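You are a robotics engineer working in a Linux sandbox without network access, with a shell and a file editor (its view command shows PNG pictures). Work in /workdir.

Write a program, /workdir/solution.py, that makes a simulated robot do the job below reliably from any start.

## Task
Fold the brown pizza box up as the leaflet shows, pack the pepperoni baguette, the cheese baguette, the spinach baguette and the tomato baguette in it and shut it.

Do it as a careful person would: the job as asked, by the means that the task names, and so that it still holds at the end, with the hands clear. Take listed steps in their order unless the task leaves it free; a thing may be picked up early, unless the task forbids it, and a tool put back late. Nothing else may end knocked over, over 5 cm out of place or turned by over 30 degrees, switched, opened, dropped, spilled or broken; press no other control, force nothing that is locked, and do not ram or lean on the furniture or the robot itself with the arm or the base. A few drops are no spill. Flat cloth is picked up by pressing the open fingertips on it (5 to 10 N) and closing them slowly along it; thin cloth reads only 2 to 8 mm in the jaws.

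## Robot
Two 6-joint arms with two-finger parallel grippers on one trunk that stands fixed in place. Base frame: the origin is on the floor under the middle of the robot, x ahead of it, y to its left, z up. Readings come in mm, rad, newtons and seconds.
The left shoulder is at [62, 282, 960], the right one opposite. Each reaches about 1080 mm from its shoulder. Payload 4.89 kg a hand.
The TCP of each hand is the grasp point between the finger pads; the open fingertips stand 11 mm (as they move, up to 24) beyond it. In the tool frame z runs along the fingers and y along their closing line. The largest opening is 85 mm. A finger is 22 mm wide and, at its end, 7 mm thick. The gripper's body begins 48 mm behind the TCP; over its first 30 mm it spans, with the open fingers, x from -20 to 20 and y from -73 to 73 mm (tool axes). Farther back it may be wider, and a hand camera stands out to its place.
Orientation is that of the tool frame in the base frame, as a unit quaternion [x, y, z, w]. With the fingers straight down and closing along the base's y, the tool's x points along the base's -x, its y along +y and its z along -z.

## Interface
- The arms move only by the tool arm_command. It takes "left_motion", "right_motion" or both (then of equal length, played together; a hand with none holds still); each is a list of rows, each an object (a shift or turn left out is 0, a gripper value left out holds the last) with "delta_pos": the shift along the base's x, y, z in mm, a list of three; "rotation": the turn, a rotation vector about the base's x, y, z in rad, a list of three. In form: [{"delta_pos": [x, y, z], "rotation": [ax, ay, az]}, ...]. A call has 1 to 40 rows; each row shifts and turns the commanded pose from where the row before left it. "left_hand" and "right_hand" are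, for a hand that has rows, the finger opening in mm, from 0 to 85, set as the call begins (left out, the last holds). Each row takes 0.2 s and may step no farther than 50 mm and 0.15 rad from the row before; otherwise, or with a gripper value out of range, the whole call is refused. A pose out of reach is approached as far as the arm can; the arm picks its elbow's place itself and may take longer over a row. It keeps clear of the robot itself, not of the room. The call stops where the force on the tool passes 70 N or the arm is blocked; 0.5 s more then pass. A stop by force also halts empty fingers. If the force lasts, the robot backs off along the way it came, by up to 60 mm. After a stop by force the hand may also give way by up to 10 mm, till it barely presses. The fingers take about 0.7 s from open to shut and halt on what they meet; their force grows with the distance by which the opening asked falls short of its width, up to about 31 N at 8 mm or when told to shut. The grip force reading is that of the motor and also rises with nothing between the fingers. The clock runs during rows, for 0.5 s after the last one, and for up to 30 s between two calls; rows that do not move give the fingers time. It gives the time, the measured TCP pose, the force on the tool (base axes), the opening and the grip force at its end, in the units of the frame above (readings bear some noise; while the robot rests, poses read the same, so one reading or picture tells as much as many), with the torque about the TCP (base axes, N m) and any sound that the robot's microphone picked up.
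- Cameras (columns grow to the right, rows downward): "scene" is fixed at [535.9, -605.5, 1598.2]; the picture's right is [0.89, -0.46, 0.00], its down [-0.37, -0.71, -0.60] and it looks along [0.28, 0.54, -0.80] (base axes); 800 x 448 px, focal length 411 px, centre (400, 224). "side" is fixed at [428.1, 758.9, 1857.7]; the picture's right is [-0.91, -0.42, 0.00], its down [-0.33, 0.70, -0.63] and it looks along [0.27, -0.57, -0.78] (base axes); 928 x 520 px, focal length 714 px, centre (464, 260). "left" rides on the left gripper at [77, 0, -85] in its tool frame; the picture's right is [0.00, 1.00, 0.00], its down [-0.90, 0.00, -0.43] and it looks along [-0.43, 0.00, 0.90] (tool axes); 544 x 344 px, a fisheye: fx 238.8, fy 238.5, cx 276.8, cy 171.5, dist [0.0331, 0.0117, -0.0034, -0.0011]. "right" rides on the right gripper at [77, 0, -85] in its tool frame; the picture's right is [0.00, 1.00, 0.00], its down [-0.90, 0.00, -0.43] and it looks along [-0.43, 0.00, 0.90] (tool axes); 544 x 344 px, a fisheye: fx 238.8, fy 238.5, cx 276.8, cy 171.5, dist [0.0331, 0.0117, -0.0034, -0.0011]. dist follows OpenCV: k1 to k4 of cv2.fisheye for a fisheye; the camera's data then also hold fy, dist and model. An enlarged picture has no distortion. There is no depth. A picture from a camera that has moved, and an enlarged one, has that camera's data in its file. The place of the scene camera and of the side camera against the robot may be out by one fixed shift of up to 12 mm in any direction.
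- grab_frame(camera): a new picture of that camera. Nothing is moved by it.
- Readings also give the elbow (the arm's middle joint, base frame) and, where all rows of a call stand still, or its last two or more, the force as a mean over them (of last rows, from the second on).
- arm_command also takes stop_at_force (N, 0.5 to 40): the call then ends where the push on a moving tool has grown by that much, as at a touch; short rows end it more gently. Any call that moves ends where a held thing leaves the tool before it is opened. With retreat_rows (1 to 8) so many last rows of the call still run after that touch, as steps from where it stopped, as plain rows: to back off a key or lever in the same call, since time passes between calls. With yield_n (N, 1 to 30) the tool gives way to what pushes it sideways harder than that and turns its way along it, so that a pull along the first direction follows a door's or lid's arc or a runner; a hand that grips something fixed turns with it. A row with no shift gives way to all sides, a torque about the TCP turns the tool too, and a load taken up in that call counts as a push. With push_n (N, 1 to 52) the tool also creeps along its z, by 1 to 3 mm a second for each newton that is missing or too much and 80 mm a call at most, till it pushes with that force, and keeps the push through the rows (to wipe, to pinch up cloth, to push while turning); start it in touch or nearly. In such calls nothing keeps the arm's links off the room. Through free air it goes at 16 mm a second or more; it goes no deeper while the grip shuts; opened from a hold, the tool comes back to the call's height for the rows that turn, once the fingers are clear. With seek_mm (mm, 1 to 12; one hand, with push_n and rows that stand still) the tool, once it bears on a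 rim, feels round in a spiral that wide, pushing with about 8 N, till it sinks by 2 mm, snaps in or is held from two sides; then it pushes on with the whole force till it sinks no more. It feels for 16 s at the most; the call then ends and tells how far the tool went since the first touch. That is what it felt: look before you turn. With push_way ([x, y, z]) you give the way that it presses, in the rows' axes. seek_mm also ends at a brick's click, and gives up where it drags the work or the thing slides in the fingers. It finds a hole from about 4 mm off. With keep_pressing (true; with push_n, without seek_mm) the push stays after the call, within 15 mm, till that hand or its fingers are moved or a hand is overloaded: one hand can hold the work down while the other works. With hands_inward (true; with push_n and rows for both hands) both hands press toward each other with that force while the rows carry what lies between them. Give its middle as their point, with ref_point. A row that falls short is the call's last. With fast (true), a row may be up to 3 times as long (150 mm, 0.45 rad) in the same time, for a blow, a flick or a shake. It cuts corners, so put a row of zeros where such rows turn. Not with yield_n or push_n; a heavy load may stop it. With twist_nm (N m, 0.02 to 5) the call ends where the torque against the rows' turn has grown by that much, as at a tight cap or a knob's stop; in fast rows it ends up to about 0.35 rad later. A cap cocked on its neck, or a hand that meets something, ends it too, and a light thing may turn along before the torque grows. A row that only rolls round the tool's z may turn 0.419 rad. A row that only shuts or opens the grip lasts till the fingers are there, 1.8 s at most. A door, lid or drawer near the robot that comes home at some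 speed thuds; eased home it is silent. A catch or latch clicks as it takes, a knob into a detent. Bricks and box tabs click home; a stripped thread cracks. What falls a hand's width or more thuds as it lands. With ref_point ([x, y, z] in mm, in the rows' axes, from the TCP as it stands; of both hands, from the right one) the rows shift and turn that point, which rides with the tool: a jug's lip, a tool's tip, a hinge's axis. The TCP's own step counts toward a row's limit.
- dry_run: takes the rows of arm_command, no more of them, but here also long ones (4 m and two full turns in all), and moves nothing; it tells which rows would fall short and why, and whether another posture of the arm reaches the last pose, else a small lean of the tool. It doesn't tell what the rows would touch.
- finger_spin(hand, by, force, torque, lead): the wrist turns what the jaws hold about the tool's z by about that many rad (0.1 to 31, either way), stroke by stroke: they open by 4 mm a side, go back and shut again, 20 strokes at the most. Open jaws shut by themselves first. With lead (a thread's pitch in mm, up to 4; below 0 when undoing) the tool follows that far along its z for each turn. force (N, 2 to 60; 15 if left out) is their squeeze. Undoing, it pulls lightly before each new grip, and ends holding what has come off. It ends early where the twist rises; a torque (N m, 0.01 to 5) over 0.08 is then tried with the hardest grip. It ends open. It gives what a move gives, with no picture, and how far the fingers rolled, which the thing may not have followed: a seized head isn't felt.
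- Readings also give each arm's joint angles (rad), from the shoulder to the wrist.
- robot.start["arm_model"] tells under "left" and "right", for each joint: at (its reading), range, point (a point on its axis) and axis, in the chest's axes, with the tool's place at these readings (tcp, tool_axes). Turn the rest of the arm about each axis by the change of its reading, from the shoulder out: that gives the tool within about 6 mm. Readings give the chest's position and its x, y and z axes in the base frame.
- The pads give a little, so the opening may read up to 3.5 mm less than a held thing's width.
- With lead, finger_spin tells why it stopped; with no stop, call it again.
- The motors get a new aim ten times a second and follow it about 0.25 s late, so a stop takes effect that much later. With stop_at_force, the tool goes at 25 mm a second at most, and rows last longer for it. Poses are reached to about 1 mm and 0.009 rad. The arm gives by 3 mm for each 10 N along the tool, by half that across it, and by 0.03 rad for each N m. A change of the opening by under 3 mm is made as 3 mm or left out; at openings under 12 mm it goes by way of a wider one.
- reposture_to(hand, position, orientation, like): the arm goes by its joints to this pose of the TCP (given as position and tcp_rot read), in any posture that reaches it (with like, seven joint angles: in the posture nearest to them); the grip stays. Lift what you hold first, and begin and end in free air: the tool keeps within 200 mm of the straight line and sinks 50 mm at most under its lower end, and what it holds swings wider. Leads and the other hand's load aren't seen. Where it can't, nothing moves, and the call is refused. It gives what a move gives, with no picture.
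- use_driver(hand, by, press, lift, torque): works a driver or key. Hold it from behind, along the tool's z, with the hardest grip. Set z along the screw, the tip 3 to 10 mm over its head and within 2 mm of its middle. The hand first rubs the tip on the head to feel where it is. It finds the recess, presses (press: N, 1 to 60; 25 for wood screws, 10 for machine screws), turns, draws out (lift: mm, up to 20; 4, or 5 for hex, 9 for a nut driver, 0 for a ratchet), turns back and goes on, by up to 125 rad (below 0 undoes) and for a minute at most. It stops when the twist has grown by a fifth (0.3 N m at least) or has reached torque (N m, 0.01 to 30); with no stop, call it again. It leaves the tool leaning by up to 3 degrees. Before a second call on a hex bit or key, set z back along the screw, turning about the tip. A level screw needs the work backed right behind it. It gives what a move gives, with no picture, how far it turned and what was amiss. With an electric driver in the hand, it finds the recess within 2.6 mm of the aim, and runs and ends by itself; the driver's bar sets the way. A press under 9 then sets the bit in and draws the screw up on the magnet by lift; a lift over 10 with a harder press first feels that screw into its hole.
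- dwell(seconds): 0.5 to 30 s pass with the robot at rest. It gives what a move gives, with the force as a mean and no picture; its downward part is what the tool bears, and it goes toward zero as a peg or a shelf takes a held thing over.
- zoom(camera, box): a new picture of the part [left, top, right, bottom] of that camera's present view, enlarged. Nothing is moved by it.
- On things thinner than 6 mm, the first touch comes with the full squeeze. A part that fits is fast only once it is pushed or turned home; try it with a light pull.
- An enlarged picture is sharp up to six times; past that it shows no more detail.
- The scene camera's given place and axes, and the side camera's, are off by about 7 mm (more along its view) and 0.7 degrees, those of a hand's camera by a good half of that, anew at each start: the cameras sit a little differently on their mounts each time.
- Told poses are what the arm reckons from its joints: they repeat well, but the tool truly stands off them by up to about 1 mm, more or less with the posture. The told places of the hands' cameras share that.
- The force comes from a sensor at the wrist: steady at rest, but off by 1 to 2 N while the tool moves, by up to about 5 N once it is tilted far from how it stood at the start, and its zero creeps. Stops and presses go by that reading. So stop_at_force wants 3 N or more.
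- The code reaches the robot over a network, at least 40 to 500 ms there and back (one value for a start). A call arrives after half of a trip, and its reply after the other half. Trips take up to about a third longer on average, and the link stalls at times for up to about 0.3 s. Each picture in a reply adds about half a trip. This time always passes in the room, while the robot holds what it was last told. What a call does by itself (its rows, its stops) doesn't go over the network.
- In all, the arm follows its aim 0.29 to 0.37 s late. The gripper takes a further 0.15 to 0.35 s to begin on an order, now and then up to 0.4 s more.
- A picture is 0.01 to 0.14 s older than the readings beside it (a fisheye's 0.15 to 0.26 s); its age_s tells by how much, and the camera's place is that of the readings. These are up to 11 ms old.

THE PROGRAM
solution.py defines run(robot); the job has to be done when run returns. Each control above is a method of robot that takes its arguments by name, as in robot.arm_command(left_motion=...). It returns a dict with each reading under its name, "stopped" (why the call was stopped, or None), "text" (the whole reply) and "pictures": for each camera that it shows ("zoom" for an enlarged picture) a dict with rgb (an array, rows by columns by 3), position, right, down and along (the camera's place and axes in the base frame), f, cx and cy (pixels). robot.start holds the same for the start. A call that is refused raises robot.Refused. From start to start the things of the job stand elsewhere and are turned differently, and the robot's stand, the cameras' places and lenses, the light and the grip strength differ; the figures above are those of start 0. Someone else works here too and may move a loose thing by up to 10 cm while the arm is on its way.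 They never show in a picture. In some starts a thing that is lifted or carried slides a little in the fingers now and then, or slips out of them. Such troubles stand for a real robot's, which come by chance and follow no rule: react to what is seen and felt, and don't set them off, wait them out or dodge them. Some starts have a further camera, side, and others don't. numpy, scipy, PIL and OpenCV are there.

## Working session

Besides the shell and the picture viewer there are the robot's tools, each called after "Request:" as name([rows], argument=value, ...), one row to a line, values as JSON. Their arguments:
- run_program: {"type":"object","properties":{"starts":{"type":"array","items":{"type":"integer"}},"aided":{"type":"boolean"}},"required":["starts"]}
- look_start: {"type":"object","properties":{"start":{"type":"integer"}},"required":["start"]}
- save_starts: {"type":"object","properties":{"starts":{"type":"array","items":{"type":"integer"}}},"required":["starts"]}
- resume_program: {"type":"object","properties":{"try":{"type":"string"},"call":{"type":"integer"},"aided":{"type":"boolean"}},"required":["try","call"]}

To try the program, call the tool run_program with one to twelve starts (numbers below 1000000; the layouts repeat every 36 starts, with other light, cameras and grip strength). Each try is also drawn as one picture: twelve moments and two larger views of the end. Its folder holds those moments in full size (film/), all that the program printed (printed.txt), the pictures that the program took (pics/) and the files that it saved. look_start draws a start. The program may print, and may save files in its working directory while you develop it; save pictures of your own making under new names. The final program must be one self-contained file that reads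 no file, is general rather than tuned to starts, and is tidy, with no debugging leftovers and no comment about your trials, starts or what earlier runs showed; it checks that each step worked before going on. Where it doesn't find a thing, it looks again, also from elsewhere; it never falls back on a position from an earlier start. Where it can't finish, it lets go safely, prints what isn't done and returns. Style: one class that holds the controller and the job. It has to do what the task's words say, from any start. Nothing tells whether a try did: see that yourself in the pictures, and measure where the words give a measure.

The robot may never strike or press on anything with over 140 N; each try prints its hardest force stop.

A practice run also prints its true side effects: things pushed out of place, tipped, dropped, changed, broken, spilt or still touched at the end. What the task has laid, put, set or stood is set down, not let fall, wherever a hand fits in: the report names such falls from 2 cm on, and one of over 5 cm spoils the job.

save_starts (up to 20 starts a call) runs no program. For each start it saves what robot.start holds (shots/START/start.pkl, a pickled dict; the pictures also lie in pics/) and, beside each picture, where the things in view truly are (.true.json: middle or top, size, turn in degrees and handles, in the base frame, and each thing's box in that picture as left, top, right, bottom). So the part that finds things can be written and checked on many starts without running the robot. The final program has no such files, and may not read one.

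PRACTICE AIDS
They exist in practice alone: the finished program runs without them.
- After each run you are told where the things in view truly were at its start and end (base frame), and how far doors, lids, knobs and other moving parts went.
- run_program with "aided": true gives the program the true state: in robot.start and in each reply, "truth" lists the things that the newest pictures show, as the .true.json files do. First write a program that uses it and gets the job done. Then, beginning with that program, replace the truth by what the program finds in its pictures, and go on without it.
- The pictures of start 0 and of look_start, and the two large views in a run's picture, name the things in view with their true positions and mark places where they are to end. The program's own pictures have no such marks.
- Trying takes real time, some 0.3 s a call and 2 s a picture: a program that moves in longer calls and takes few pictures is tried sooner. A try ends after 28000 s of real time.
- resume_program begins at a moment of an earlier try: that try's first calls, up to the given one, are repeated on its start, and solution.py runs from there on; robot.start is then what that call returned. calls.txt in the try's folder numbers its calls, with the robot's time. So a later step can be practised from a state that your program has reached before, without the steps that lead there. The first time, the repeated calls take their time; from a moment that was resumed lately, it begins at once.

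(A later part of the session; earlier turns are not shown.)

```bash
cd /workdir && ls && wc -l src/*.py
```

```text
an.sh
baseline1.py
build.py
c1.py
dev.py
e1.py
e10.py
e11.py
e12.py
e13.py
e13b.py
e14.py
e15.py
e16.py
e17.py
e18.py
e2.py
e3.py
e4.py
e5.py
e6.py
e7.py
e8.py
e9.py
ed.py
geo.py
hd9.py
lg.sh
lib0.py
maps.py
mont.py
off.py
p1.py
pics
rect.py
runs
rv.py
s1.py
sh.sh
shots
solution.py
src
start0
summ.py
t1.py
t10.py
t11.py
t12.py
t13.py
t14.py
t15.py
t16.py
t17.py
t18.py
t19.py
t2.py
t20.py
t21.py
t22.py
t23.py
t24.py
t3.py
t4.py
t5.py
t6.py
t7.py
t8.py
t9.py
v
  169 src/a_head.py
  162 src/b_motion.py
  167 src/c_vision.py
  114 src/d_scene.py
   99 src/e_plan.py
  135 src/f_paths.py
  390 src/g_fold.py
  237 src/h_pack.py
   21 src/y_job.py
    2 src/z_run.py
 1496 total
```

```bash
cd /workdir && cat src/h_pack.py
```

```text
    # ------------------------------------------------------------------ packing

    def seek(self, kind):
        """Find the baguette with this topping among those that are still to be packed."""
        kinds = [name for name, _, _ in PACKING[len(self.packed):]]
        board, found = self.local((self.board.mean(0), np.eye(3)))[0], []
        for spot, height in ((board, 200), (board, 300), (board / 2, 300), (0 * board, 200)):
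            self.overlook('left', (*spot[:2], height), -EX, 85)
            for one in self.find_baguettes(self.look('left'), self.world((vec(*spot[:2], BOARD_TOP + 12), np.eye(3)))[0], 330):
                if not self.is_packed(one[0]) and all(np.linalg.norm(one[0] - other[0]) > 30 for other in found):
                    found.append(one)
            if len(found) >= len(kinds):
                chosen = max(itertools.permutations(found[:len(kinds)]), key=lambda order: sum(one[2][name] for one, name in zip(order, kinds)))
                return chosen[kinds.index(kind)][:2]
        if not found:
            raise Unfinished(f'the {kind} baguette was not found')
        return found[0][:2]

    def is_packed(self, middle):
        x, y, _ = self.local((middle, np.eye(3)))[0]
        return abs(y) < 40 and any(abs(x - place) < 25 for place in self.packed)

    def depth_on_board(self, point):
        return cv2.pointPolygonTest(self.board[:, :2].astype(np.float32), tuple(point[:2]), True)

    def choose_grip(self, middle, way, slot):
        """The easiest grip on a baguette (base frame): the poses for taking it and for setting it down, and the opening."""
        on_board = self.depth_on_board(middle) > -10
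        middle, axes = self.local((vec(*middle[:2], TABLE + BOARD_TOP * on_board), np.eye(3)))
        ways = []
        for grip, end, side, camera in itertools.product(GRIPS, (1, -1), (1, -1), (-1, 1)):
            take = self.grip_pose(middle, end * axes @ way, grip, side, camera)
            put = self.grip_pose(vec(slot, -3, CARD + 3), EY, (*grip[:3], 0), side, camera)
            if side == 1 or grip[2]:
                ways.append([take, put, shifted(take, 75 * UP), shifted(put, 75 * UP)])
        card, body = cKDTree(self.rim(self.folds)[0]), slice(2, len(HAND_BALLS))
        gaps = np.array([(card.query(position + HAND_BALLS[body] @ rot.T)[0] - RADII[body]).min() for (position, rot), *_ in ways])
        ease = self.ease('left', ways, self.place[None], ample=12, cost=0)[:, 0]
        take, put, *_ = ways[(np.minimum(ease, 4 * ease) + 2 * np.minimum(gaps + 6, 0) - 0.2 * np.arange(len(ways))).argmax()]
        return take, put, min(62 + 50 * abs(take[1][:, 1] @ axes @ way), 85)

    def look_again(self, middle, way):
        """Look for a baguette about its last place; tell its middle and way, or None."""
        found = self.find_baguettes(self.look('left'), middle, 130)
        near = [one[:2] for one in found if abs((one[0] - middle) @ np.cross(UP, way)) < 20]
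        return near[0] if near else None

    def way_clear(self):
        """Tell the level direction away from what the left hand has come down on, and lift the hand off that."""
        position, axes = self.local(self.pose('left'))
        torques = []
        for lift in (-3, 5):
            self.follow('left', [(position + lift * UP, axes)], rest=3)
            torques.append(vec(*self.reply['left_ft_torque']) @ box_frame(self.place)[1])
        return unit(np.cross(torques[0] - torques[1], UP) + 1e-9)

    def drag(self, middle, way, axes, wish):
        """Press the shut fingertips on a baguette that they cannot get round, and draw it aside, but not against the board."""
        def overlap(shift):
            return 23 + max(self.depth_on_board(middle + end * way + box_frame(self.place)[1] @ shift) for end in (-47, 0, 47))

        shifts = [38 * turn(UP, angle) @ wish for angle in sorted(range(-80, 81, 20), key=abs)]
        shift = min(shifts, key=lambda shift: overlap(0 * UP) < 8 and max(overlap(shift), 4))
        spot = self.local((middle, axes))[0] * (1, 1, 0)
        self.follow('left', [tool_pose(spot + 85 * UP, axes)], 0)
        if not self.follow('left', [tool_pose(spot + 16 * UP, axes)], stop_at_force=4):
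            self.follow('left', [shifted(self.local(self.pose('left')), shift)], step=4, push_n=6, push_way=[0, 0, -1])
        self.rise('left', 130)

    def take(self, middle, way, slot):
        """Grip a baguette and lift it; tell the pose for setting it down, or None."""
        first = self.choose_grip(middle, way, slot)[0]
        self.fly('left', shifted(first, 75 * UP), 85, rest=3)
        seen = self.look_again(middle, way)
        if seen is None:
            return None
        take, put, opening = self.choose_grip(*seen, slot)
        if np.abs(first[1] - take[1]).max() > 0.15:
            self.fly('left', shifted(take, 75 * UP))
        corners, away = panel_corners({})[0], None
        walls = np.linspace(corners, np.roll(corners, -1, 0), 60).reshape(-1, 3)
        off_wall = min((self.local((seen[0], np.eye(3)))[0] - walls) * (1, 1, 0), key=np.linalg.norm)
        if np.linalg.norm(off_wall) < 48:
            self.drag(*seen, take[1], unit(off_wall))
            return None
        self.follow('left', [shifted(take, 50 * UP)], opening, rest=0)
        if not self.follow('left', [take], stop_at_force=6):
            take, away = shifted(self.local(self.pose('left')), 2 * UP), self.way_clear()
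            self.follow('left', [take])
        held = 36 < self.grip('left', 0) < 54
        if not held or abs(((self.look_again(*seen) or seen)[0] - seen[0]) @ way) > 17:
            self.grip('left', opening)
            self.follow('left', [shifted(take, 75 * UP)])
            if away is not None:
                self.drag(*seen, take[1], away)
            return None
        self.follow('left', [shifted(take, 68 * UP)], step=20, rest=3)
        return put if self.opening('left') > 36 else None

    def set_down(self, put):
        """Lower a baguette, shifting it away from whatever it meets on the way; tell where the hand ends."""
        for _ in range(5):
            self.follow('left', [put], stop_at_force=5)
            position, axes = self.local(self.pose('left'))
            if position[2] < put[0][2] + 9:
                break
            put = shifted(put, self.way_clear() * (4, 11, 0))
            self.follow('left', [(vec(*put[0][:2], position[2] + 5), axes)])
        return position, axes

    def carry(self, goal, load):
        """Take a load (corners in the tool frame) to a pose in the box frame, higher wherever it would dip to the walls."""
        path = self.route('left', self.world(goal))
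        dips = [TABLE + 70 - (position + load @ rot.T)[:, 2].min() for position, rot in path]
        self.drive({'left': [shifted(pose, max(dip, 0) * UP) for pose, dip in zip(path, dips)]}, rest=0)

    def bring(self, middle, way, slot):
        """Carry a baguette into the box, or back again if the box is out of reach or sight; tell whether it got there."""
        put = self.take(middle, way, slot)
        if put is None:
            return False
        source, arrived = self.aim['left'], True
        corners = vec(slot, -3, CARD + 3) + list(itertools.product((-27, 27), (-72, 72), (0, 24)))
        load = (corners - put[0]) @ put[1]
        try:
            self.carry(shifted(put, 70 * UP), load)
            self.hover('left', shifted(put, 70 * UP), load=load)
        except Unfinished:
            self.carry(self.local(source), load)
            put, arrived = shifted(self.local(source), -68 * UP), False
        if self.opening('left') < 36:
            return False
        put = self.set_down(put)
        self.grip('left', max(self.opening('left'), 45) + 6)
        self.follow('left', [shifted(put, 75 * UP)], step=20, rest=0)
        return arrived

    def keep_in_reach(self, chores, least=3):
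        """Free both hands, and shift the open box unless it has so much margin for the left hand's chores and for shutting."""
        self.stint = None
        self.rise('left', 130)
        self.park('right')
        stint, here = self.shut_stint(), self.place[None]
        margins = [self.comfort(stint, here).max()] + [self.ease('left', ways, here).max() for ways in chores]
        if min(margins) < least and self.folds['back'] + self.folds['lid'] < 90:
            self.make_room(stint, [('left', ways) for ways in chores])

    def push_aside(self, source, place):
        """Slide a baguette across the box with the shut fingers."""
        out = np.sign(place - source)
        start, end = source - 41 * out, place - 34.5 * out
        ways = [[tool_pose((x, -3, z + 11 * sin(lean)), leaning(EY, lean, camera * EY))
                 for x, z in ((start, 75), (start, 7), (end, 7), (end - 6 * out, 9), (end - 6 * out, 90))]
                for lean, camera in ((0, 1), (0, -1), (14, -1), (25, -1))]
        above, beside, pushed, *away = ways[self.ease('left', ways, self.place[None], ample=8).argmax()]
        self.fly('left', above, 0)
        if self.follow('left', [beside], stop_at_force=6):
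            self.follow('left', [pushed], step=5)
            self.follow('left', away, rest=0)
        self.rise('left', 110)

    def pack_one(self, kind, slot, place):
        """Set a baguette down in the box, and push it aside to leave room for the fingers that bring the next."""
        self.keep_in_reach([self.packing_ways()], 3 if self.packed else AMPLE)
        middle, way = self.seek(kind)
        (x, y, _), axes = self.local((middle, np.eye(3)))
        slack = 22 if place == slot else 9
        if abs(y + 3) > 14 or abs(axes @ way @ EX) > 0.2 or not min(slot, place) - slack < x < max(slot, place) + slack:
            if not self.bring(middle, way, slot):
                return False
            x = slot
        if place == slot:
            place = x
        elif abs(place - x) > 9:
            self.push_aside(x, place)
        if self.food_at(place) > 0.3:
            self.packed.append(place)
        return place in self.packed

    def food_at(self, place):
        """Look into the box; tell what share of a baguette's place there shows food."""
        self.overlook('left', (0, -25, 130), EY, 85)
        self.locate('left')
        view, (origin, axes) = self.look('left'), box_frame(self.place)
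        grid = vec(place, -3, 21) + np.arange(-50, 51, 2.0)[:, None, None] * EY + np.arange(-14, 15, 2.0)[:, None] * EX
        return np.nan_to_num(self.food(view, origin + grid @ axes.T)).mean()

    def pack(self):
        for kind, slot, place in PACKING:
            self.persist(None, f'the {kind} baguette is not in the box', self.pack_one, kind, slot, place)

    # ------------------------------------------------------------------ shutting

    def tuck_pose(self, rise, flap, away=1.7):
        """The shut fingertips on the flap's outer face, with the lid at this angle over the box."""
        crease, along, _ = self.lid_frame(90, 90 - rise)
        _, out, normal = self.lid_frame(90, 90 - rise + flap)
        _, y, z = crease + 163.3 * along + 32 * out - away * normal
        return self.nudge_pose(y + 2, z, 28)

    def lower_lid(self):
        """The right hand brings the lid down, with the left one first as a stop and then tucking the flap in."""
            self.drive({'left': map(self.world, left), 'right': map(self.world, right)})

        ajar = [{'back': b, 'lid': l, 'flap': f} for b, l, f in ((88, 85, 25), (80, 70, 60), (55, 55, 60), (42, 20, 60), (20, 45, 65))]
        self.keep_in_reach([])
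        self.fly('left', self.nudge_pose(135, 135, 35), 0)
        self.outcomes = [{}, *ajar]
        back, lid = self.check_lid()
        self.outcomes = [SHUT, *ajar]
        self.follow('left', [self.nudge_pose(115, 75, 45)], rest=0)
        self.creep('left', [self.nudge_pose(y, 42, 45) for y in (100, 90)])
        self.fly('right', self.lid_push_pose(back, lid, 240, 55, 50), 76, rest=0)
        self.follow('right', [self.lid_push_pose(back, lid, 150, 55, 30)], rest=0)
        self.creep('right', [self.lid_push_pose(*angles, 150) for angles in np.linspace((back, lid), (72, max(lid, 18)), 9)]
                   + [self.lid_push_pose(angle, max(lid, 20), height) for angle, height in ((78, 110), (84, 80), (90, 70))])
        self.creep('right', [self.straddle_pose(rise) for rise in np.linspace(np.clip(85 - lid, 21, 65), 21, 18)])
        self.follow('left', [self.nudge_pose(135, 60, 45), self.nudge_pose(135, 135, 35), self.tuck_pose(22, 54, 14)])
        self.follow('left', [self.tuck_pose(22, flap) for flap in np.linspace(54, 112, 9)])
        together([self.nudge_pose(72, z, 28) for z in np.linspace(82, 66, 7)], [self.straddle_pose(rise) for rise in np.linspace(18, 8, 7)])
        self.follow('left', [self.nudge_pose(*pose) for pose in ((100, 80, 28), (100, 120, 20), (55, 120, 10))])
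        together([self.nudge_pose(55, z, 10) for z in np.linspace(85, 58, 7)], [self.straddle_pose(rise) for rise in np.linspace(8, 1, 7)])
        self.wait(6)
        pressed = self.force('left')[2]
        self.follow('right', [self.lid_push_pose(90, 90, 55, 10, 30), self.lid_push_pose(90, 90, -60, 20, 200)], rest=0)
        self.follow('left', [self.nudge_pose(55, 170, 10)], rest=0)
        self.park('right')
        self.overlook('left', (0, -20, 200), EY, 85)
        self.locate('left')
        return pressed < 12 and self.folds['back'] + self.folds['lid'] > 174 and self.folds['flap'] > 60

    def shut(self):
        """Step 8 of the leaflet."""
        self.persist(None, 'the lid is not shut', self.lower_lid)
        self.park('left')
```

```bash
cd /workdir && cat c1.py && tail -30 solution.py && cat lg.sh an.sh
```

```text
def rep(s):
    j.look('left'); t=j.T['tomato baguette']; p,R=j.pose('left'); B=box_frame(j.place)[1]
    log(s,j.spot('left',fingertip(j.opening('left'))),'o',j.opening('left'),'F',j.force('left'),'T',(1000*vec(*j.reply['left_ft_torque'])@B).round(),'bag',j.local((np.array(t['centre']),R))[0],t.get('tilt'))
def probe(p):
    j.follow('left',[shifted(p,70*UP)],rest=3); rep('above'); j.wait(1); rep('dwell')
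    j.follow('left',[p],stop_at_force=5); rep('stopped'); j.wait(0.5); rep('dwell')
    q=j.local(j.pose('left'))
    for l in (-3,5): j.follow('left',[shifted(q,l*UP)],rest=3); rep(l)
    j.follow('left',[shifted(p,70*UP)],rest=3); rep('up')
m,w=j.seek('tomato'); put=j.take(m,w,23.5); j.hover('left',shifted(put,70*UP))
probe(shifted(put,vec(0,30,0)))
probe(shifted(put,vec(-18,0,0)))
        if name in s.states and name!='end': name+="'"
        s.states[name]=(s.robot.n+CALL0,{k:pickle.loads(pickle.dumps(getattr(s,k,None))) for k in KEEP+EXTRA}); pickle.dump(s.states,open('states.pkl','wb'))
    def persist(s,stint,what,step,*args):
        def st(*a):
            s.tag=step.__name__; s.ev=''; nm=s.tag+''.join(str(x)[:2] for x in a[:1 if s.tag=='pack_one' else 3]); s.snap(nm)
            n0=s.robot.n+CALL0
            try: r=step(*a)
            except Blocked as e: log(f' {nm} BLOCKED {e}'[:150],s.ev); raise
            log(f' {n0} {nm}','ok' if r else 'FAIL',s.ev,'' if r else s.ang()); return r
        return super().persist(stint,what,st,*args)
    def stages(s):
        out=[]
        for f,n in super().stages():
            def g(f=f):
                s.tag=f.__name__; s.snap(f.__name__); n0=s.robot.n+CALL0; f(); s.snap('end')
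                log(f"{n0} {f.__name__} done t={s.reply['t']:.0f}",'err',s.place-s.tp if s.tp is not None else '',*([s.place] if f.__name__ in ('survey','shut') else []))
            out.append((g,n,f.__name__))
        names=[o[2] for o in out]
        return [o[:2] for o in out[names.index(FIRST) if FIRST else 0:names.index(LAST)+1 if LAST else None]]
def run(robot):
    j=Dev(robot)
    try:
        if STATE:
            for k,v in pickle.loads(base64.b64decode(STATE)).items(): setattr(j,k,v)
            if j.obstacles is not None: j.map_room()
            j.truth(robot.start)
        if CUSTOM: exec(CUSTOM,dict(globals(),j=j,robot=robot))
        else: j.run()
    except Exception: log(traceback.format_exc()[-900:])
    log('end',j.robot.n+CALL0,j.ang(),j.bag() if j.place is not None else '')
n=$(ls runs | tail -1 | cut -c1-3); for r in runs/${1:-$n}*; do echo "== $r"; sed 's/  */ /g; s/\[ /[/g; s/\. / /g; s/\.\]/]/g' $r/log.txt | cut -c1-${W:-170}; done
# anomalies only
n=$(ls runs | tail -1 | cut -c1-3); for r in runs/${1:-$n}*; do echo "== $r lock:$(awk '/heard: click/{c=$1} / lock_front ok/{print c-$1-12}' $r/log.txt | tr '\n' ' ') plans:$(grep -c -- '->' $r/log.txt)"; sed 's/  */ /g; s/\[ /[/g; s/\. / /g; s/\.\]/]/g' $r/log.txt | grep -v ' ok \| done t=\|heard: click, click\|plan .* m=\(1[5-9]\|[2-9][0-9]\) ' | cut -c1-${W:-190}; done
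```

Request:
resume_program(try="086_start13", call=397, aided=true)

```text
start 13: the program ran to its end; ended at 939 s after 39 calls; force stops 0; side effects: baguette is still touched; picture: runs/092_start13/film.png
truly, at the start (base frame, mm): brown pizza box middle [770.0, -134.0, 741.0], turned 170.0 degrees; pepperoni baguette middle [653.0, 269.0, 757.0], turned -115.0 degrees; brown pizza box inside top [769.0, -135.0, 743.0], turned 170.0 degrees; cheese baguette middle [724.0, 233.0, 757.0], turned -120.0 degrees; spinach baguette middle [796.0, 197.0, 757.0], turned -116.0 degrees; tomato baguette middle [867.0, 160.0, 757.0], turned -118.0 degrees; brown pizza box right side middle [626.0, -108.0, 741.0], turned to 0.0 degrees (shut 90.0, open 0.0); brown pizza box right back ear middle [607.0, -219.0, 741.0], turned to 0.0 degrees (shut 90.0, open 0.0); brown pizza box back wall middle [750.0, -245.0, 741.0], turned to -0.0 degrees (shut 90.0, open 0.0); brown pizza box right front ear middle [646.0, 2.0, 741.0], turned to -0.0 degrees (shut 90.0, open 0.0); brown pizza box right lid wing middle [598.0, -332.0, 741.0], turned to 0.0 degrees (shut 90.0, open 0.0); brown pizza box front wall middle [789.0, -22.0, 741.0], turned to -0.0 degrees (shut 90.0, open 0.0); brown pizza box lid middle [731.0, -352.0, 741.0], turned to 0.0 degrees (shut 90.0, open 0.0); brown pizza box wall top middle [795.0, 7.0, 741.0], turned to -0.0 degrees (shut 90.0, open 0.0); brown pizza box inner wall middle [800.0, 36.0, 741.0], turned to -0.0 degrees (shut 90.0, open 0.0); brown pizza box left side middle [913.0, -159.0, 741.0], turned to 0.0 degrees (shut 90.0, open 0.0)
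truly, at the end (base frame, mm): brown pizza box middle [699.0, -111.0, 741.0], turned 155.0 degrees; pepperoni baguette middle [623.0, -79.0, 752.0], turned -116.0 degrees; brown pizza box inside top [698.0, -112.0, 743.0], turned 155.0 degrees; cheese baguette middle [769.0, -151.0, 752.0], turned -114.0 degrees; spinach baguette middle [665.0, -100.0, 752.0], turned -117.0 degrees; tomato baguette middle [702.0, -114.0, 827.0], turned -116.0 degrees; brown pizza box wall top middle [734.0, -35.0, 795.0], turned to 81.4 degrees (shut 90.0, open 0.0); brown pizza box inner wall middle [733.0, -39.0, 770.0], turned to 97.8 degrees (shut 90.0, open 0.0); brown pizza box front wall middle [736.0, -32.0, 768.0], turned to 89.5 degrees (shut 90.0, open 0.0); brown pizza box back wall middle [654.0, -209.0, 758.0], turned to 37.2 degrees (shut 90.0, open 0.0); brown pizza box left side middle [807.0, -161.0, 768.0], turned to 89.8 degrees (shut 90.0, open 0.0); brown pizza box left back ear middle [744.0, -226.0, 768.0], turned to 85.8 degrees (shut 90.0, open 0.0); brown pizza box left front ear middle [816.0, -73.0, 768.0], turned to 89.6 degrees (shut 90.0, open 0.0); brown pizza box right side middle [591.0, -60.0, 768.0], turned to 89.5 degrees (shut 90.0, open 0.0); brown pizza box right back ear middle [582.0, -150.0, 768.0], turned to 86.9 degrees (shut 90.0, open 0.0); brown pizza box right front ear middle [653.0, 3.0, 768.0], turned to 89.6 degrees (shut 90.0, open 0.0)
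truly, parts that move: brown pizza box right side turns from 90 (shut) to 0 (open) degrees: 0 at the start, 0 to 145.7 on the way, 89.5 at the end; brown pizza box right back ear turns from 90 (shut) to 0 (open) degrees: 0 at the start, -26.4 to 147.8 on the way, 86.9 at the end; brown pizza box back wall turns from 90 (shut) to 0 (open) degrees: -0 at the start, -0 to 90.5 on the way, 37.2 at the end; brown pizza box right front ear turns from 90 (shut) to 0 (open) degrees: -0 at the start, -26.4 to 134.9 on the way, 89.6 at the end; brown pizza box right lid wing turns from 90 (shut) to 0 (open) degrees: 0 at the start, 0 to 152.9 on the way, 91 at the end; brown pizza box front wall turns from 90 (shut) to 0 (open) degrees: -0 at the start, -0 to 90.5 on the way, 89.5 at the end; brown pizza box lid turns from 90 (shut) to 0 (open) degrees: 0 at the start, 0 to 22.7 on the way, 7.8 at the end; brown pizza box wall top turns from 90 (shut) to 0 (open) degrees: -0 at the start, -0 to 98.5 on the way, 81.4 at the end
```

```bash
cd /workdir && W=230 sh lg.sh
```

```text
== runs/092_start13
above [23.6 27.3 81.1] o 46.0 F [-0.4 -0.8 -1 ] T [88 -69 -10] bag [23.2 27.7 86 ] 0
dwell [23.6 27.3 81.1] o 46.0 F [-0.3 -1 -1 ] T [111 -47 -10] bag [23.2 27.7 86 ] 0
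stopped [23.8 27.3 60.7] o 46.0 F [-0.5 -0.4 -0.7] T [29 -86 0] bag [23.2 27.7 66 ] 2
dwell [23.7 27.2 60.9] o 46.0 F [-0.7 -0.2 -1.1] T [11 -117 10] bag [23.2 27.7 66 ] 2
-3 [23.7 27.3 59.8] o 46.0 F [-0.1 -0.4 3 ] T [181 -103 -10] bag [23.2 27.7 65 ] 2
5 [23.4 27.4 66.5] o 46.0 F [-1.4 0.3 -0.5] T [-63 -195 0] bag [23.2 27.7 71 ] 2
up [23 26.3 81.6] o 46.0 F [-0.2 0.4 -0.5] T [-81 -16 20] bag [22.7 26.4 86 ] 2
above [4.8 -3.6 81.5] o 46.0 F [-0.4 0 -0.5] T [-6 -80 0] bag [4.6 -3.2 86 ] 2
dwell [4.8 -3.5 81.5] o 46.0 F [-0.6 -0.3 -0.6] T [47 -100 10] bag [4.6 -3.2 86 ] 2
stopped [5.4 -3.5 27 ] o 46.0 F [-0.6 -1.1 -0.7] T [105 -105 0] bag [4.6 -3.2 32 ] 1
dwell [5.4 -3.4 27.1] o 46.0 F [-0.6 -0.7 -0.6] T [69 -100 0] bag [4.6 -3.2 32 ] 1
-3 [5.7 -3.6 26.8] o 46.0 F [-0.8 -0.9 3.2] T [0 0 -10] bag [4.6 -3.2 32 ] 1
5 [5.3 -3.3 33 ] o 46.0 F [0.1 0 -0.9] T [-31 -4 -10] bag [4.6 -3.2 38 ] 1
up [5.5 -2.5 82 ] o 46.0 F [-0.3 0.9 -0.7] T [-135 -41 10] bag [5 -1.8 87 ] 0
end 436 s-=90 s+=90 e-+=90 e++=90 e--=87 e+-=86 front=90 top=81 inner=98 back=37 lid=8 flap=55 w-=91 pep[-82 -4 12] -1 che[80 -7 12] 1 spi[-35 -5 12] -2 tom[4 -2 87] -1
```

```bash
cd /workdir && cat src/a_head.py src/b_motion.py
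```

```text
"""Fold the pizza box as the leaflet shows, pack the four baguettes in it and shut it.

Lengths are in mm and angles in degrees.  The box frame has its origin under the middle of the
box's base, Y toward the front wall and Z up.  A pose is a pair (TCP position, rotation matrix).
"""
import contextlib
import itertools
import re

import cv2
import numpy as np
from scipy.ndimage import distance_transform_edt
from scipy.optimize import least_squares
from scipy.spatial import cKDTree
from scipy.spatial.transform import Rotation

EX, EY, UP = np.eye(3)
HANDS = ('left', 'right')
OTHER = {'left': 'right', 'right': 'left'}
SIDE = {'left': 1, 'right': -1}
TABLE = 740.0
BOARD_TOP = 8.0
GRID = np.stack(np.meshgrid(np.arange(250, 1260, 4.0), np.arange(-850, 700, 4.0), TABLE, indexing='ij'), -1)[:, :, 0]
ROOM_CORNER, ROOM_CELL, ROOM_CELLS = (200, -900, TABLE), 10.0, (125, 170, 60)
# Balls that cover a hand (middles in the tool frame), the radii of these and of the arm's, and a margin that is ample.
HAND_BALLS = ((0, 28, 5), (0, -28, 5), (0, 35, -50), (0, -35, -50), (77, 0, -85), (0, 0, -150))
RADII = np.array([22, 22, 42, 42, 30, 48, 62, 60, 62, 48, 48, 48, 62, 66, 60])
AMPLE = 25
UPPER_ARM, FOREARM = 425, 392
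REACH = UPPER_ARM + FOREARM

# The blank: parent panel, a point of the crease, the way the panel lies from it, its outline.
CARD = 3.0
PANELS = {
    'base': (None, None, None, [(-119, -86.5), (119, -86.5), (119, 86.5), (-119, 86.5)]),
    'front': ('base', (0, 86.5), (0, 1), [(-120.5, 86.5), (120.5, 86.5), (120.5, 139.5), (-120.5, 139.5)]),
    'top': ('front', (0, 139.5), (0, 1), [(-116.2, 139.5), (116.2, 139.5), (116.2, 146.2), (-116.2, 146.2)]),
    'inner': ('top', (0, 146.2), (0, 1), [(-116.2, 146.2), (116.2, 146.2), (113.3, 196.5), (-113.3, 196.5)]),
    'back': ('base', (0, -86.5), (0, -1), [(-120.5, -86.5), (120.5, -86.5), (120.5, -139.7), (-120.5, -139.7)]),
    'lid': ('back', (0, -139.7), (0, -1), [(-115, -139.7), (115, -139.7), (115, -303), (-115, -303)]),
    'flap': ('lid', (0, -303), (0, -1), [(-110, -303), (110, -303), (99.6, -346), (-99.6, -346)]),
}
for _x in (-1, 1):
    PANELS['side', _x] = ('base', (119 * _x, 0), (_x, 0),
                          [(x * _x, y) for x, y in ((119, -83.3), (172, -83.3), (172, 83.3), (119, 83.3))])
    PANELS['wing', _x] = ('lid', (114.6 * _x, 0), (_x, 0),
                          [(x * _x, y) for x, y in ((114.6, -145), (130, -151.5), (146, -168), (160, -193.6), (160, -277), (114.6, -295))])
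    PANELS['tab', _x] = ('inner', (0, 196.5), (0, 1), [(x * _x, y) for x, y in ((49, 196.5), (84, 196.5), (83, 200), (50, 200))])
    for _y in (-1, 1):
        PANELS['ear', _x, _y] = (('side', _x), (0, 83.2 * _y), (0, _y),
                                 [(x * _x, y * _y) for x, y in ((122.5, 83.2), (170, 83.2), (170, 122), (160, 142.6), (122.5, 142.6))])
CURLED = {'front': 52, 'top': 55, 'inner': 50}
LOCKED = {'front': 89.5, 'top': 81, 'inner': 99, ('side', 1): 89, ('side', -1): 89, ('ear', 1, 1): 89, ('ear', -1, 1): 89}
# Leans and heights of the hand that rocks the pinched front wall: to walk its tabs to their slots, and to sink them in.
ROCK_WIDE = ((6, 25), (12, 25), (5, 25), (0, 25))
ROCK_NARROW = ((7, 25), (2, 25), (-2, 25))
ROCK_DOWN = ((0, 21), (-4, 21), (-7, 22), (0, 25))
SHUT = {'back': 88, 'lid': 92, 'flap': 87}

# Each baguette, where across the box it is set down, and where it is then pushed to.
PACKING = (('pepperoni', -55, -80), ('cheese', 55, 80), ('spinach', -8, -33), ('tomato', 23.5, 23.5))
# Grips on a baguette, for ever longer reach: how far from its middle, the leans along and across it, and a skew.
GRIPS = ((0, 0, 0, 0), (15, 15, 0, 0), (20, 25, 0, 0), (20, 20, 10, 0), (28, 30, 10, 0), (30, 35, 10, 15), (30, 35, 10, 28))


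def vec(*values):
    return np.array(values, float)


def unit(v):
    return v / np.linalg.norm(v, axis=-1, keepdims=True)


def cos(degrees):
    return np.cos(np.radians(degrees))


def sin(degrees):
    return np.sin(np.radians(degrees))


def turn(axis, degrees):
    return Rotation.from_rotvec(np.radians(degrees) * np.asarray(axis, float)).as_matrix()


def tool_axes(fingers, camera_side):
    """The rotation of a tool whose fingers point one way and whose camera stands toward the other."""
    z = unit(fingers)
    x = unit(camera_side - z * (camera_side @ z))
    return np.column_stack([x, np.cross(z, x), z])


def leaning(toward, degrees, camera_side):
    """The rotation of a tool that points down, with its wrist leaning toward one side."""
    return tool_axes(-UP * cos(degrees) - unit(toward) * sin(degrees), camera_side)


def fingertip(opening=0, side=0):
    """In the tool frame: the end of the pad on that side, or the spot between both ends."""
    return vec(0, side * opening / 2, np.interp(opening, (0, 20, 48, 70, 85), (24.5, 24, 21, 16, 11)))


def pad_toward(way, axes, opening):
    """In the tool frame: the end of the pad that stands toward the given way."""
    return fingertip(opening, np.sign(axes[:, 1] @ way))


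def tool_pose(point, axes, tip=fingertip()):
    """The pose that puts a spot of the tool at a point."""
    return np.asarray(point, float) - axes @ tip, axes


def shifted(pose, shift):
    return pose[0] + shift, pose[1]


def box_frame(place):
    """Origin and axes of a box that stands at place = (x, y, yaw)."""
    return vec(place[0], place[1], TABLE), turn(UP, place[2])


def panel_frames(folds):
    """For each panel, the rotation and shift that take the flat blank's middle plane into the box frame."""
    frames = {'base': (np.eye(3), UP * CARD / 2)}
    for name, (parent, crease, way, _) in PANELS.items():
        if parent:
            rot, shift = frames[parent]
            fold, crease = turn((way[1], -way[0], 0), folds.get(name, 0)), vec(*crease, 0)
            frames[name] = rot @ fold, shift + rot @ (crease - fold @ crease)
    return frames


def panel_corners(folds):
    """For each panel, its corners in the box frame."""
    return [np.array([(*corner, 0) for corner in PANELS[name][3]], float) @ rot.T + shift for name, (rot, shift) in panel_frames(folds).items()]


def project(cam, points):
    """Pixels at which a fisheye camera shows the points."""
    d = (points - cam['position']) @ cam['axes']
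    r = np.hypot(d[..., 0], d[..., 1]) + 1e-9
    t = np.arctan2(r, d[..., 2])
    bent = t * np.polyval([*cam['dist'][::-1], 1], t * t)
    return cam['centre'] + cam['focal'] * d[..., :2] * (bent / r)[..., None]


def rays(cam, pixels):
    """Unit directions, in the base frame, in which a fisheye camera sees the pixels."""
    flat = (pixels - cam['centre']) / cam['focal']
    bent = t = np.linalg.norm(flat, axis=-1, keepdims=True) + 1e-9
    for _ in range(6):
        t = bent / np.polyval([*cam['dist'][::-1], 1], t * t)
    return np.concatenate([flat / bent * np.sin(t), np.cos(t)], -1) @ cam['axes'].T


def sample(image, cam, points):
    """The image's values where the points show; NaN off the picture."""
    pixels = project(cam, points).astype(np.float32)
    return cv2.remap(image, pixels[..., 0], pixels[..., 1], cv2.INTER_LINEAR, borderValue=(np.nan,) * 4)


class Unfinished(Exception):
    """A step could not be completed."""


class Blocked(Unfinished):
    """A hand met something hard or could not get to its aim."""


class PizzaBoxJob:
    """The controller of the two arms, and the job."""

    def __init__(self, robot):
        self.robot, self.reply = robot, robot.start
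        self.aim = {hand: self.pose(hand) for hand in HANDS}
        self.base = {hand: np.add(robot.start['chest position'], robot.start['arm_model'][hand]['point'][0]) for hand in HANDS}
        self.cast, self.mount = {}, {hand: np.zeros(7) for hand in HANDS}
        self.place, self.folds, self.fixed = None, {}, set()
        self.outcomes, self.stint, self.held_at = [{}], None, None
        self.clicks, self.packed = 0, []
        self.edge, self.board, self.obstacles, self.room = None, None, None, None

    # ------------------------------------------------------------------ moving the arms

    def note(self, reply):
        self.reply = reply
        self.clicks += sum(line.count('click') for line in reply['text'].split('\n') if 'heard' in line)

    def pose(self, hand):
        return vec(*self.reply[hand + '_position']), Rotation.from_quat(self.reply[hand + '_tcp_rot']).as_matrix()

    def world(self, pose):
        origin, axes = box_frame(self.place)
        return origin + axes @ pose[0], axes @ pose[1]

    def local(self, pose):
        origin, axes = box_frame(self.place)
        return (pose[0] - origin) @ axes, axes.T @ pose[1]

    def spot(self, hand, tip):
        """Where a spot of the tool is, in the box frame."""
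        position, axes = self.local(self.pose(hand))
        return position + axes @ tip

    def force(self, hand):
        """The force on the tool, in the box's axes."""
        return vec(*self.reply[hand + '_force']) @ box_frame(self.place)[1]

    def opening(self, hand):
        return self.reply[hand + '_opening']

    def wait(self, seconds):
        self.note(self.robot.dwell(seconds=seconds))

    @staticmethod
    def subdivide(start, path, step):
        """The poses and rows of short steps along a path."""
        track = []
        for position, rot in path:
            shift, swing = position - start[0], Rotation.from_matrix(rot @ start[1].T).as_rotvec()
            count = int(max(np.linalg.norm(shift) / step, np.linalg.norm(swing) / 0.13)) + 1
            row = {'delta_pos': (shift / count).tolist(), 'rotation': (swing / count).tolist()}
            track += [((start[0] + share * shift, Rotation.from_rotvec(share * swing).as_matrix() @ start[1]), row)
                      for share in np.arange(1, count + 1) / count]
            start = position, rot
        return track

    def drive(self, paths, openings=None, step=40, rest=2, **options):
        """Move the hands together along their paths (base frame); False where a touch ended that as asked."""
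        options.update({hand + '_hand': float(width) for hand, width in (openings or {}).items() if width is not None})
        paths = {hand: list(path) or [self.aim[hand]] for hand, path in paths.items()}
        for _ in range(20):
            tracks = {hand: self.subdivide(self.aim[hand], path, step) for hand, path in paths.items()}
            length = max(map(len, tracks.values())) + rest
            for track in tracks.values():
                track += [(track[-1][0], {'delta_pos': [0, 0, 0]})] * (length - len(track))
            self.note(self.robot.arm_command(**{hand + '_motion': [row for _, row in track[:40]] for hand, track in tracks.items()}, **options))
            stopped, done = self.reply['stopped'], min(length, 40)
            for hand, track in tracks.items():
                goal, reached = track[done - 1][0], self.pose(hand)
                short = f'{hand} hand out of reach' in self.reply['text']
                self.aim[hand] = reached if stopped or short or 'push_n' in options else goal
                if short and (np.linalg.norm(reached[0] - goal[0]) > 12 or np.abs(reached[1] - goal[1]).max() > 0.1):
                    raise Blocked(f'the {hand} hand fell short of its aim')
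            if stopped and 'held thing' in stopped:
                done = int(re.search(r'row (\d+)', stopped + ' row 1')[1]) - 1
            elif stopped and 'stop_at_force' in options:
                return False
            elif stopped:
                raise Blocked(stopped)
            elif done == length:
                return True
            paths = {hand: [pose for pose, _ in track[done:max(length - rest, done + 1)]] for hand, track in tracks.items()}
        raise Blocked('the hands keep being stopped')

    def follow(self, hand, path, opening=None, **options):
        """Move one hand along a path in the box frame."""
        return self.drive({hand: [self.world(pose) for pose in path]}, {hand: opening}, **options)

    def creep(self, hand, path, limit=12):
        """Move one hand slowly along a path on which it should meet little resistance."""
        if not self.follow(hand, path, stop_at_force=limit):
            raise Blocked(f'the {hand} hand met something in its way')

    def grip(self, hand, opening):
        """Set the fingers, and tell where they halted."""
        self.follow(hand, [], opening, rest=5)
        return self.opening(hand)

    def wrist(self, hand, position, fingers):
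        """The wrist's centre, the axis that the wrist rolls from, and the normal of the arm's plane."""
        centre = position - 242 * fingers
        out = centre - self.base[hand]
        heading = np.arctan2(out[..., 1], out[..., 0]) + SIDE[hand] * np.arcsin(134 / np.maximum(np.hypot(out[..., 0], out[..., 1]), 135))
        across = np.stack([-np.sin(heading), np.cos(heading), 0 * heading], -1)
        return centre, -unit(np.cross(fingers, across)), across

    def roll(self, hand, position, rot):
        zero = self.wrist(hand, position, rot[..., 2])[1]
        return np.degrees(np.arctan2((np.cross(zero, rot[..., 0]) * rot[..., 2]).sum(-1), (zero * rot[..., 0]).sum(-1)))

    def glide(self, hand, start, goal):
        """A straight path (base frame) on which the wrist rolls the way that its joint allows."""
        rolls = [self.roll(hand, *pose) for pose in (start, goal)]
        swing = abs(rolls[1] - rolls[0]) + np.degrees(np.arccos(np.clip(start[1][:, 2] @ goal[1][:, 2], -1, 1)))
        path = []
        for share in np.linspace(0, 1, int(max(np.linalg.norm(goal[0] - start[0]) / 38, swing / 6.5)) + 2)[1:]:
            position, fingers = start[0] + share * (goal[0] - start[0]), unit(start[1][:, 2] * (1 - share) + goal[1][:, 2] * share)
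            zero = self.wrist(hand, position, fingers)[1]
            path.append((position, tool_axes(fingers, turn(fingers, rolls[0] + share * (rolls[1] - rolls[0])) @ zero)))
        return path

    def route(self, hand, goal):
        """A path (base frame) through free air: straight, or by the detour that keeps best clear of the other arm."""
        start = self.aim[hand]
        straight = self.glide(hand, start, goal)
        paths = [straight]
        for share, way, lift in itertools.product((0.5, 0.15, 0.85), (0 * EX, EY * SIDE[hand], -EX, EX), (0, 110)):
            via = shifted(straight[int(share * len(straight))], 140 * way + lift * UP)
            paths.append(self.glide(hand, start, via) + self.glide(hand, via, goal))
        others = self.balls(OTHER[hand], *self.aim[OTHER[hand]])[None]
        lacks = [np.maximum(12 - self.margin(hand, *map(np.array, zip(*path)), others), 0) for path in paths]
        return paths[np.argmin([(lack ** 2).sum() + 5 * len(lack) for lack in lacks])]

    def fly(self, hand, goal, opening=None, rest=2):
        """Go through free air to a pose in the box frame."""
        self.drive({hand: self.route(hand, self.world(goal))}, {hand: opening}, rest=rest)
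        if rest >= 2:
            self.aim[hand] = self.pose(hand)

    def rise(self, hand, height):
        """Lift the TCP to a height over the table, drawing it in only as far as the arm's reach asks."""
        position, rot = self.aim[hand]
        if position[2] < TABLE + height:
            goal = vec(position[0], position[1], TABLE + height)
            out = self.balls(hand, goal, rot)[len(HAND_BALLS) + 2] - self.base[hand]
            self.drive({hand: [(goal - max(np.linalg.norm(out) - REACH + 3, 0) * unit(out * (1, 1, 0)), rot)]}, rest=0)

    def park(self, hand):
        """Take a hand up and out of the other's way."""
        goal = vec(450, 400 if hand == 'left' else -540, 1080), tool_axes(-UP, -EX)
        if np.linalg.norm(self.aim[hand][0] - goal[0]) > 10:
            self.rise(hand, 300 if hand == 'right' and 'back' in self.folds else 130)
            self.drive({hand: self.route(hand, goal)})

    def look(self, hand, load=()):
        """A new view from a hand, blind where that hand or its load (corners in the tool frame) hides the scene."""
        view = self.develop(hand, self.robot.grab_frame(camera=hand)['pictures'][hand])
        self.hide_hand(view, self.pose(hand), self.opening(hand), load)
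        return view
```

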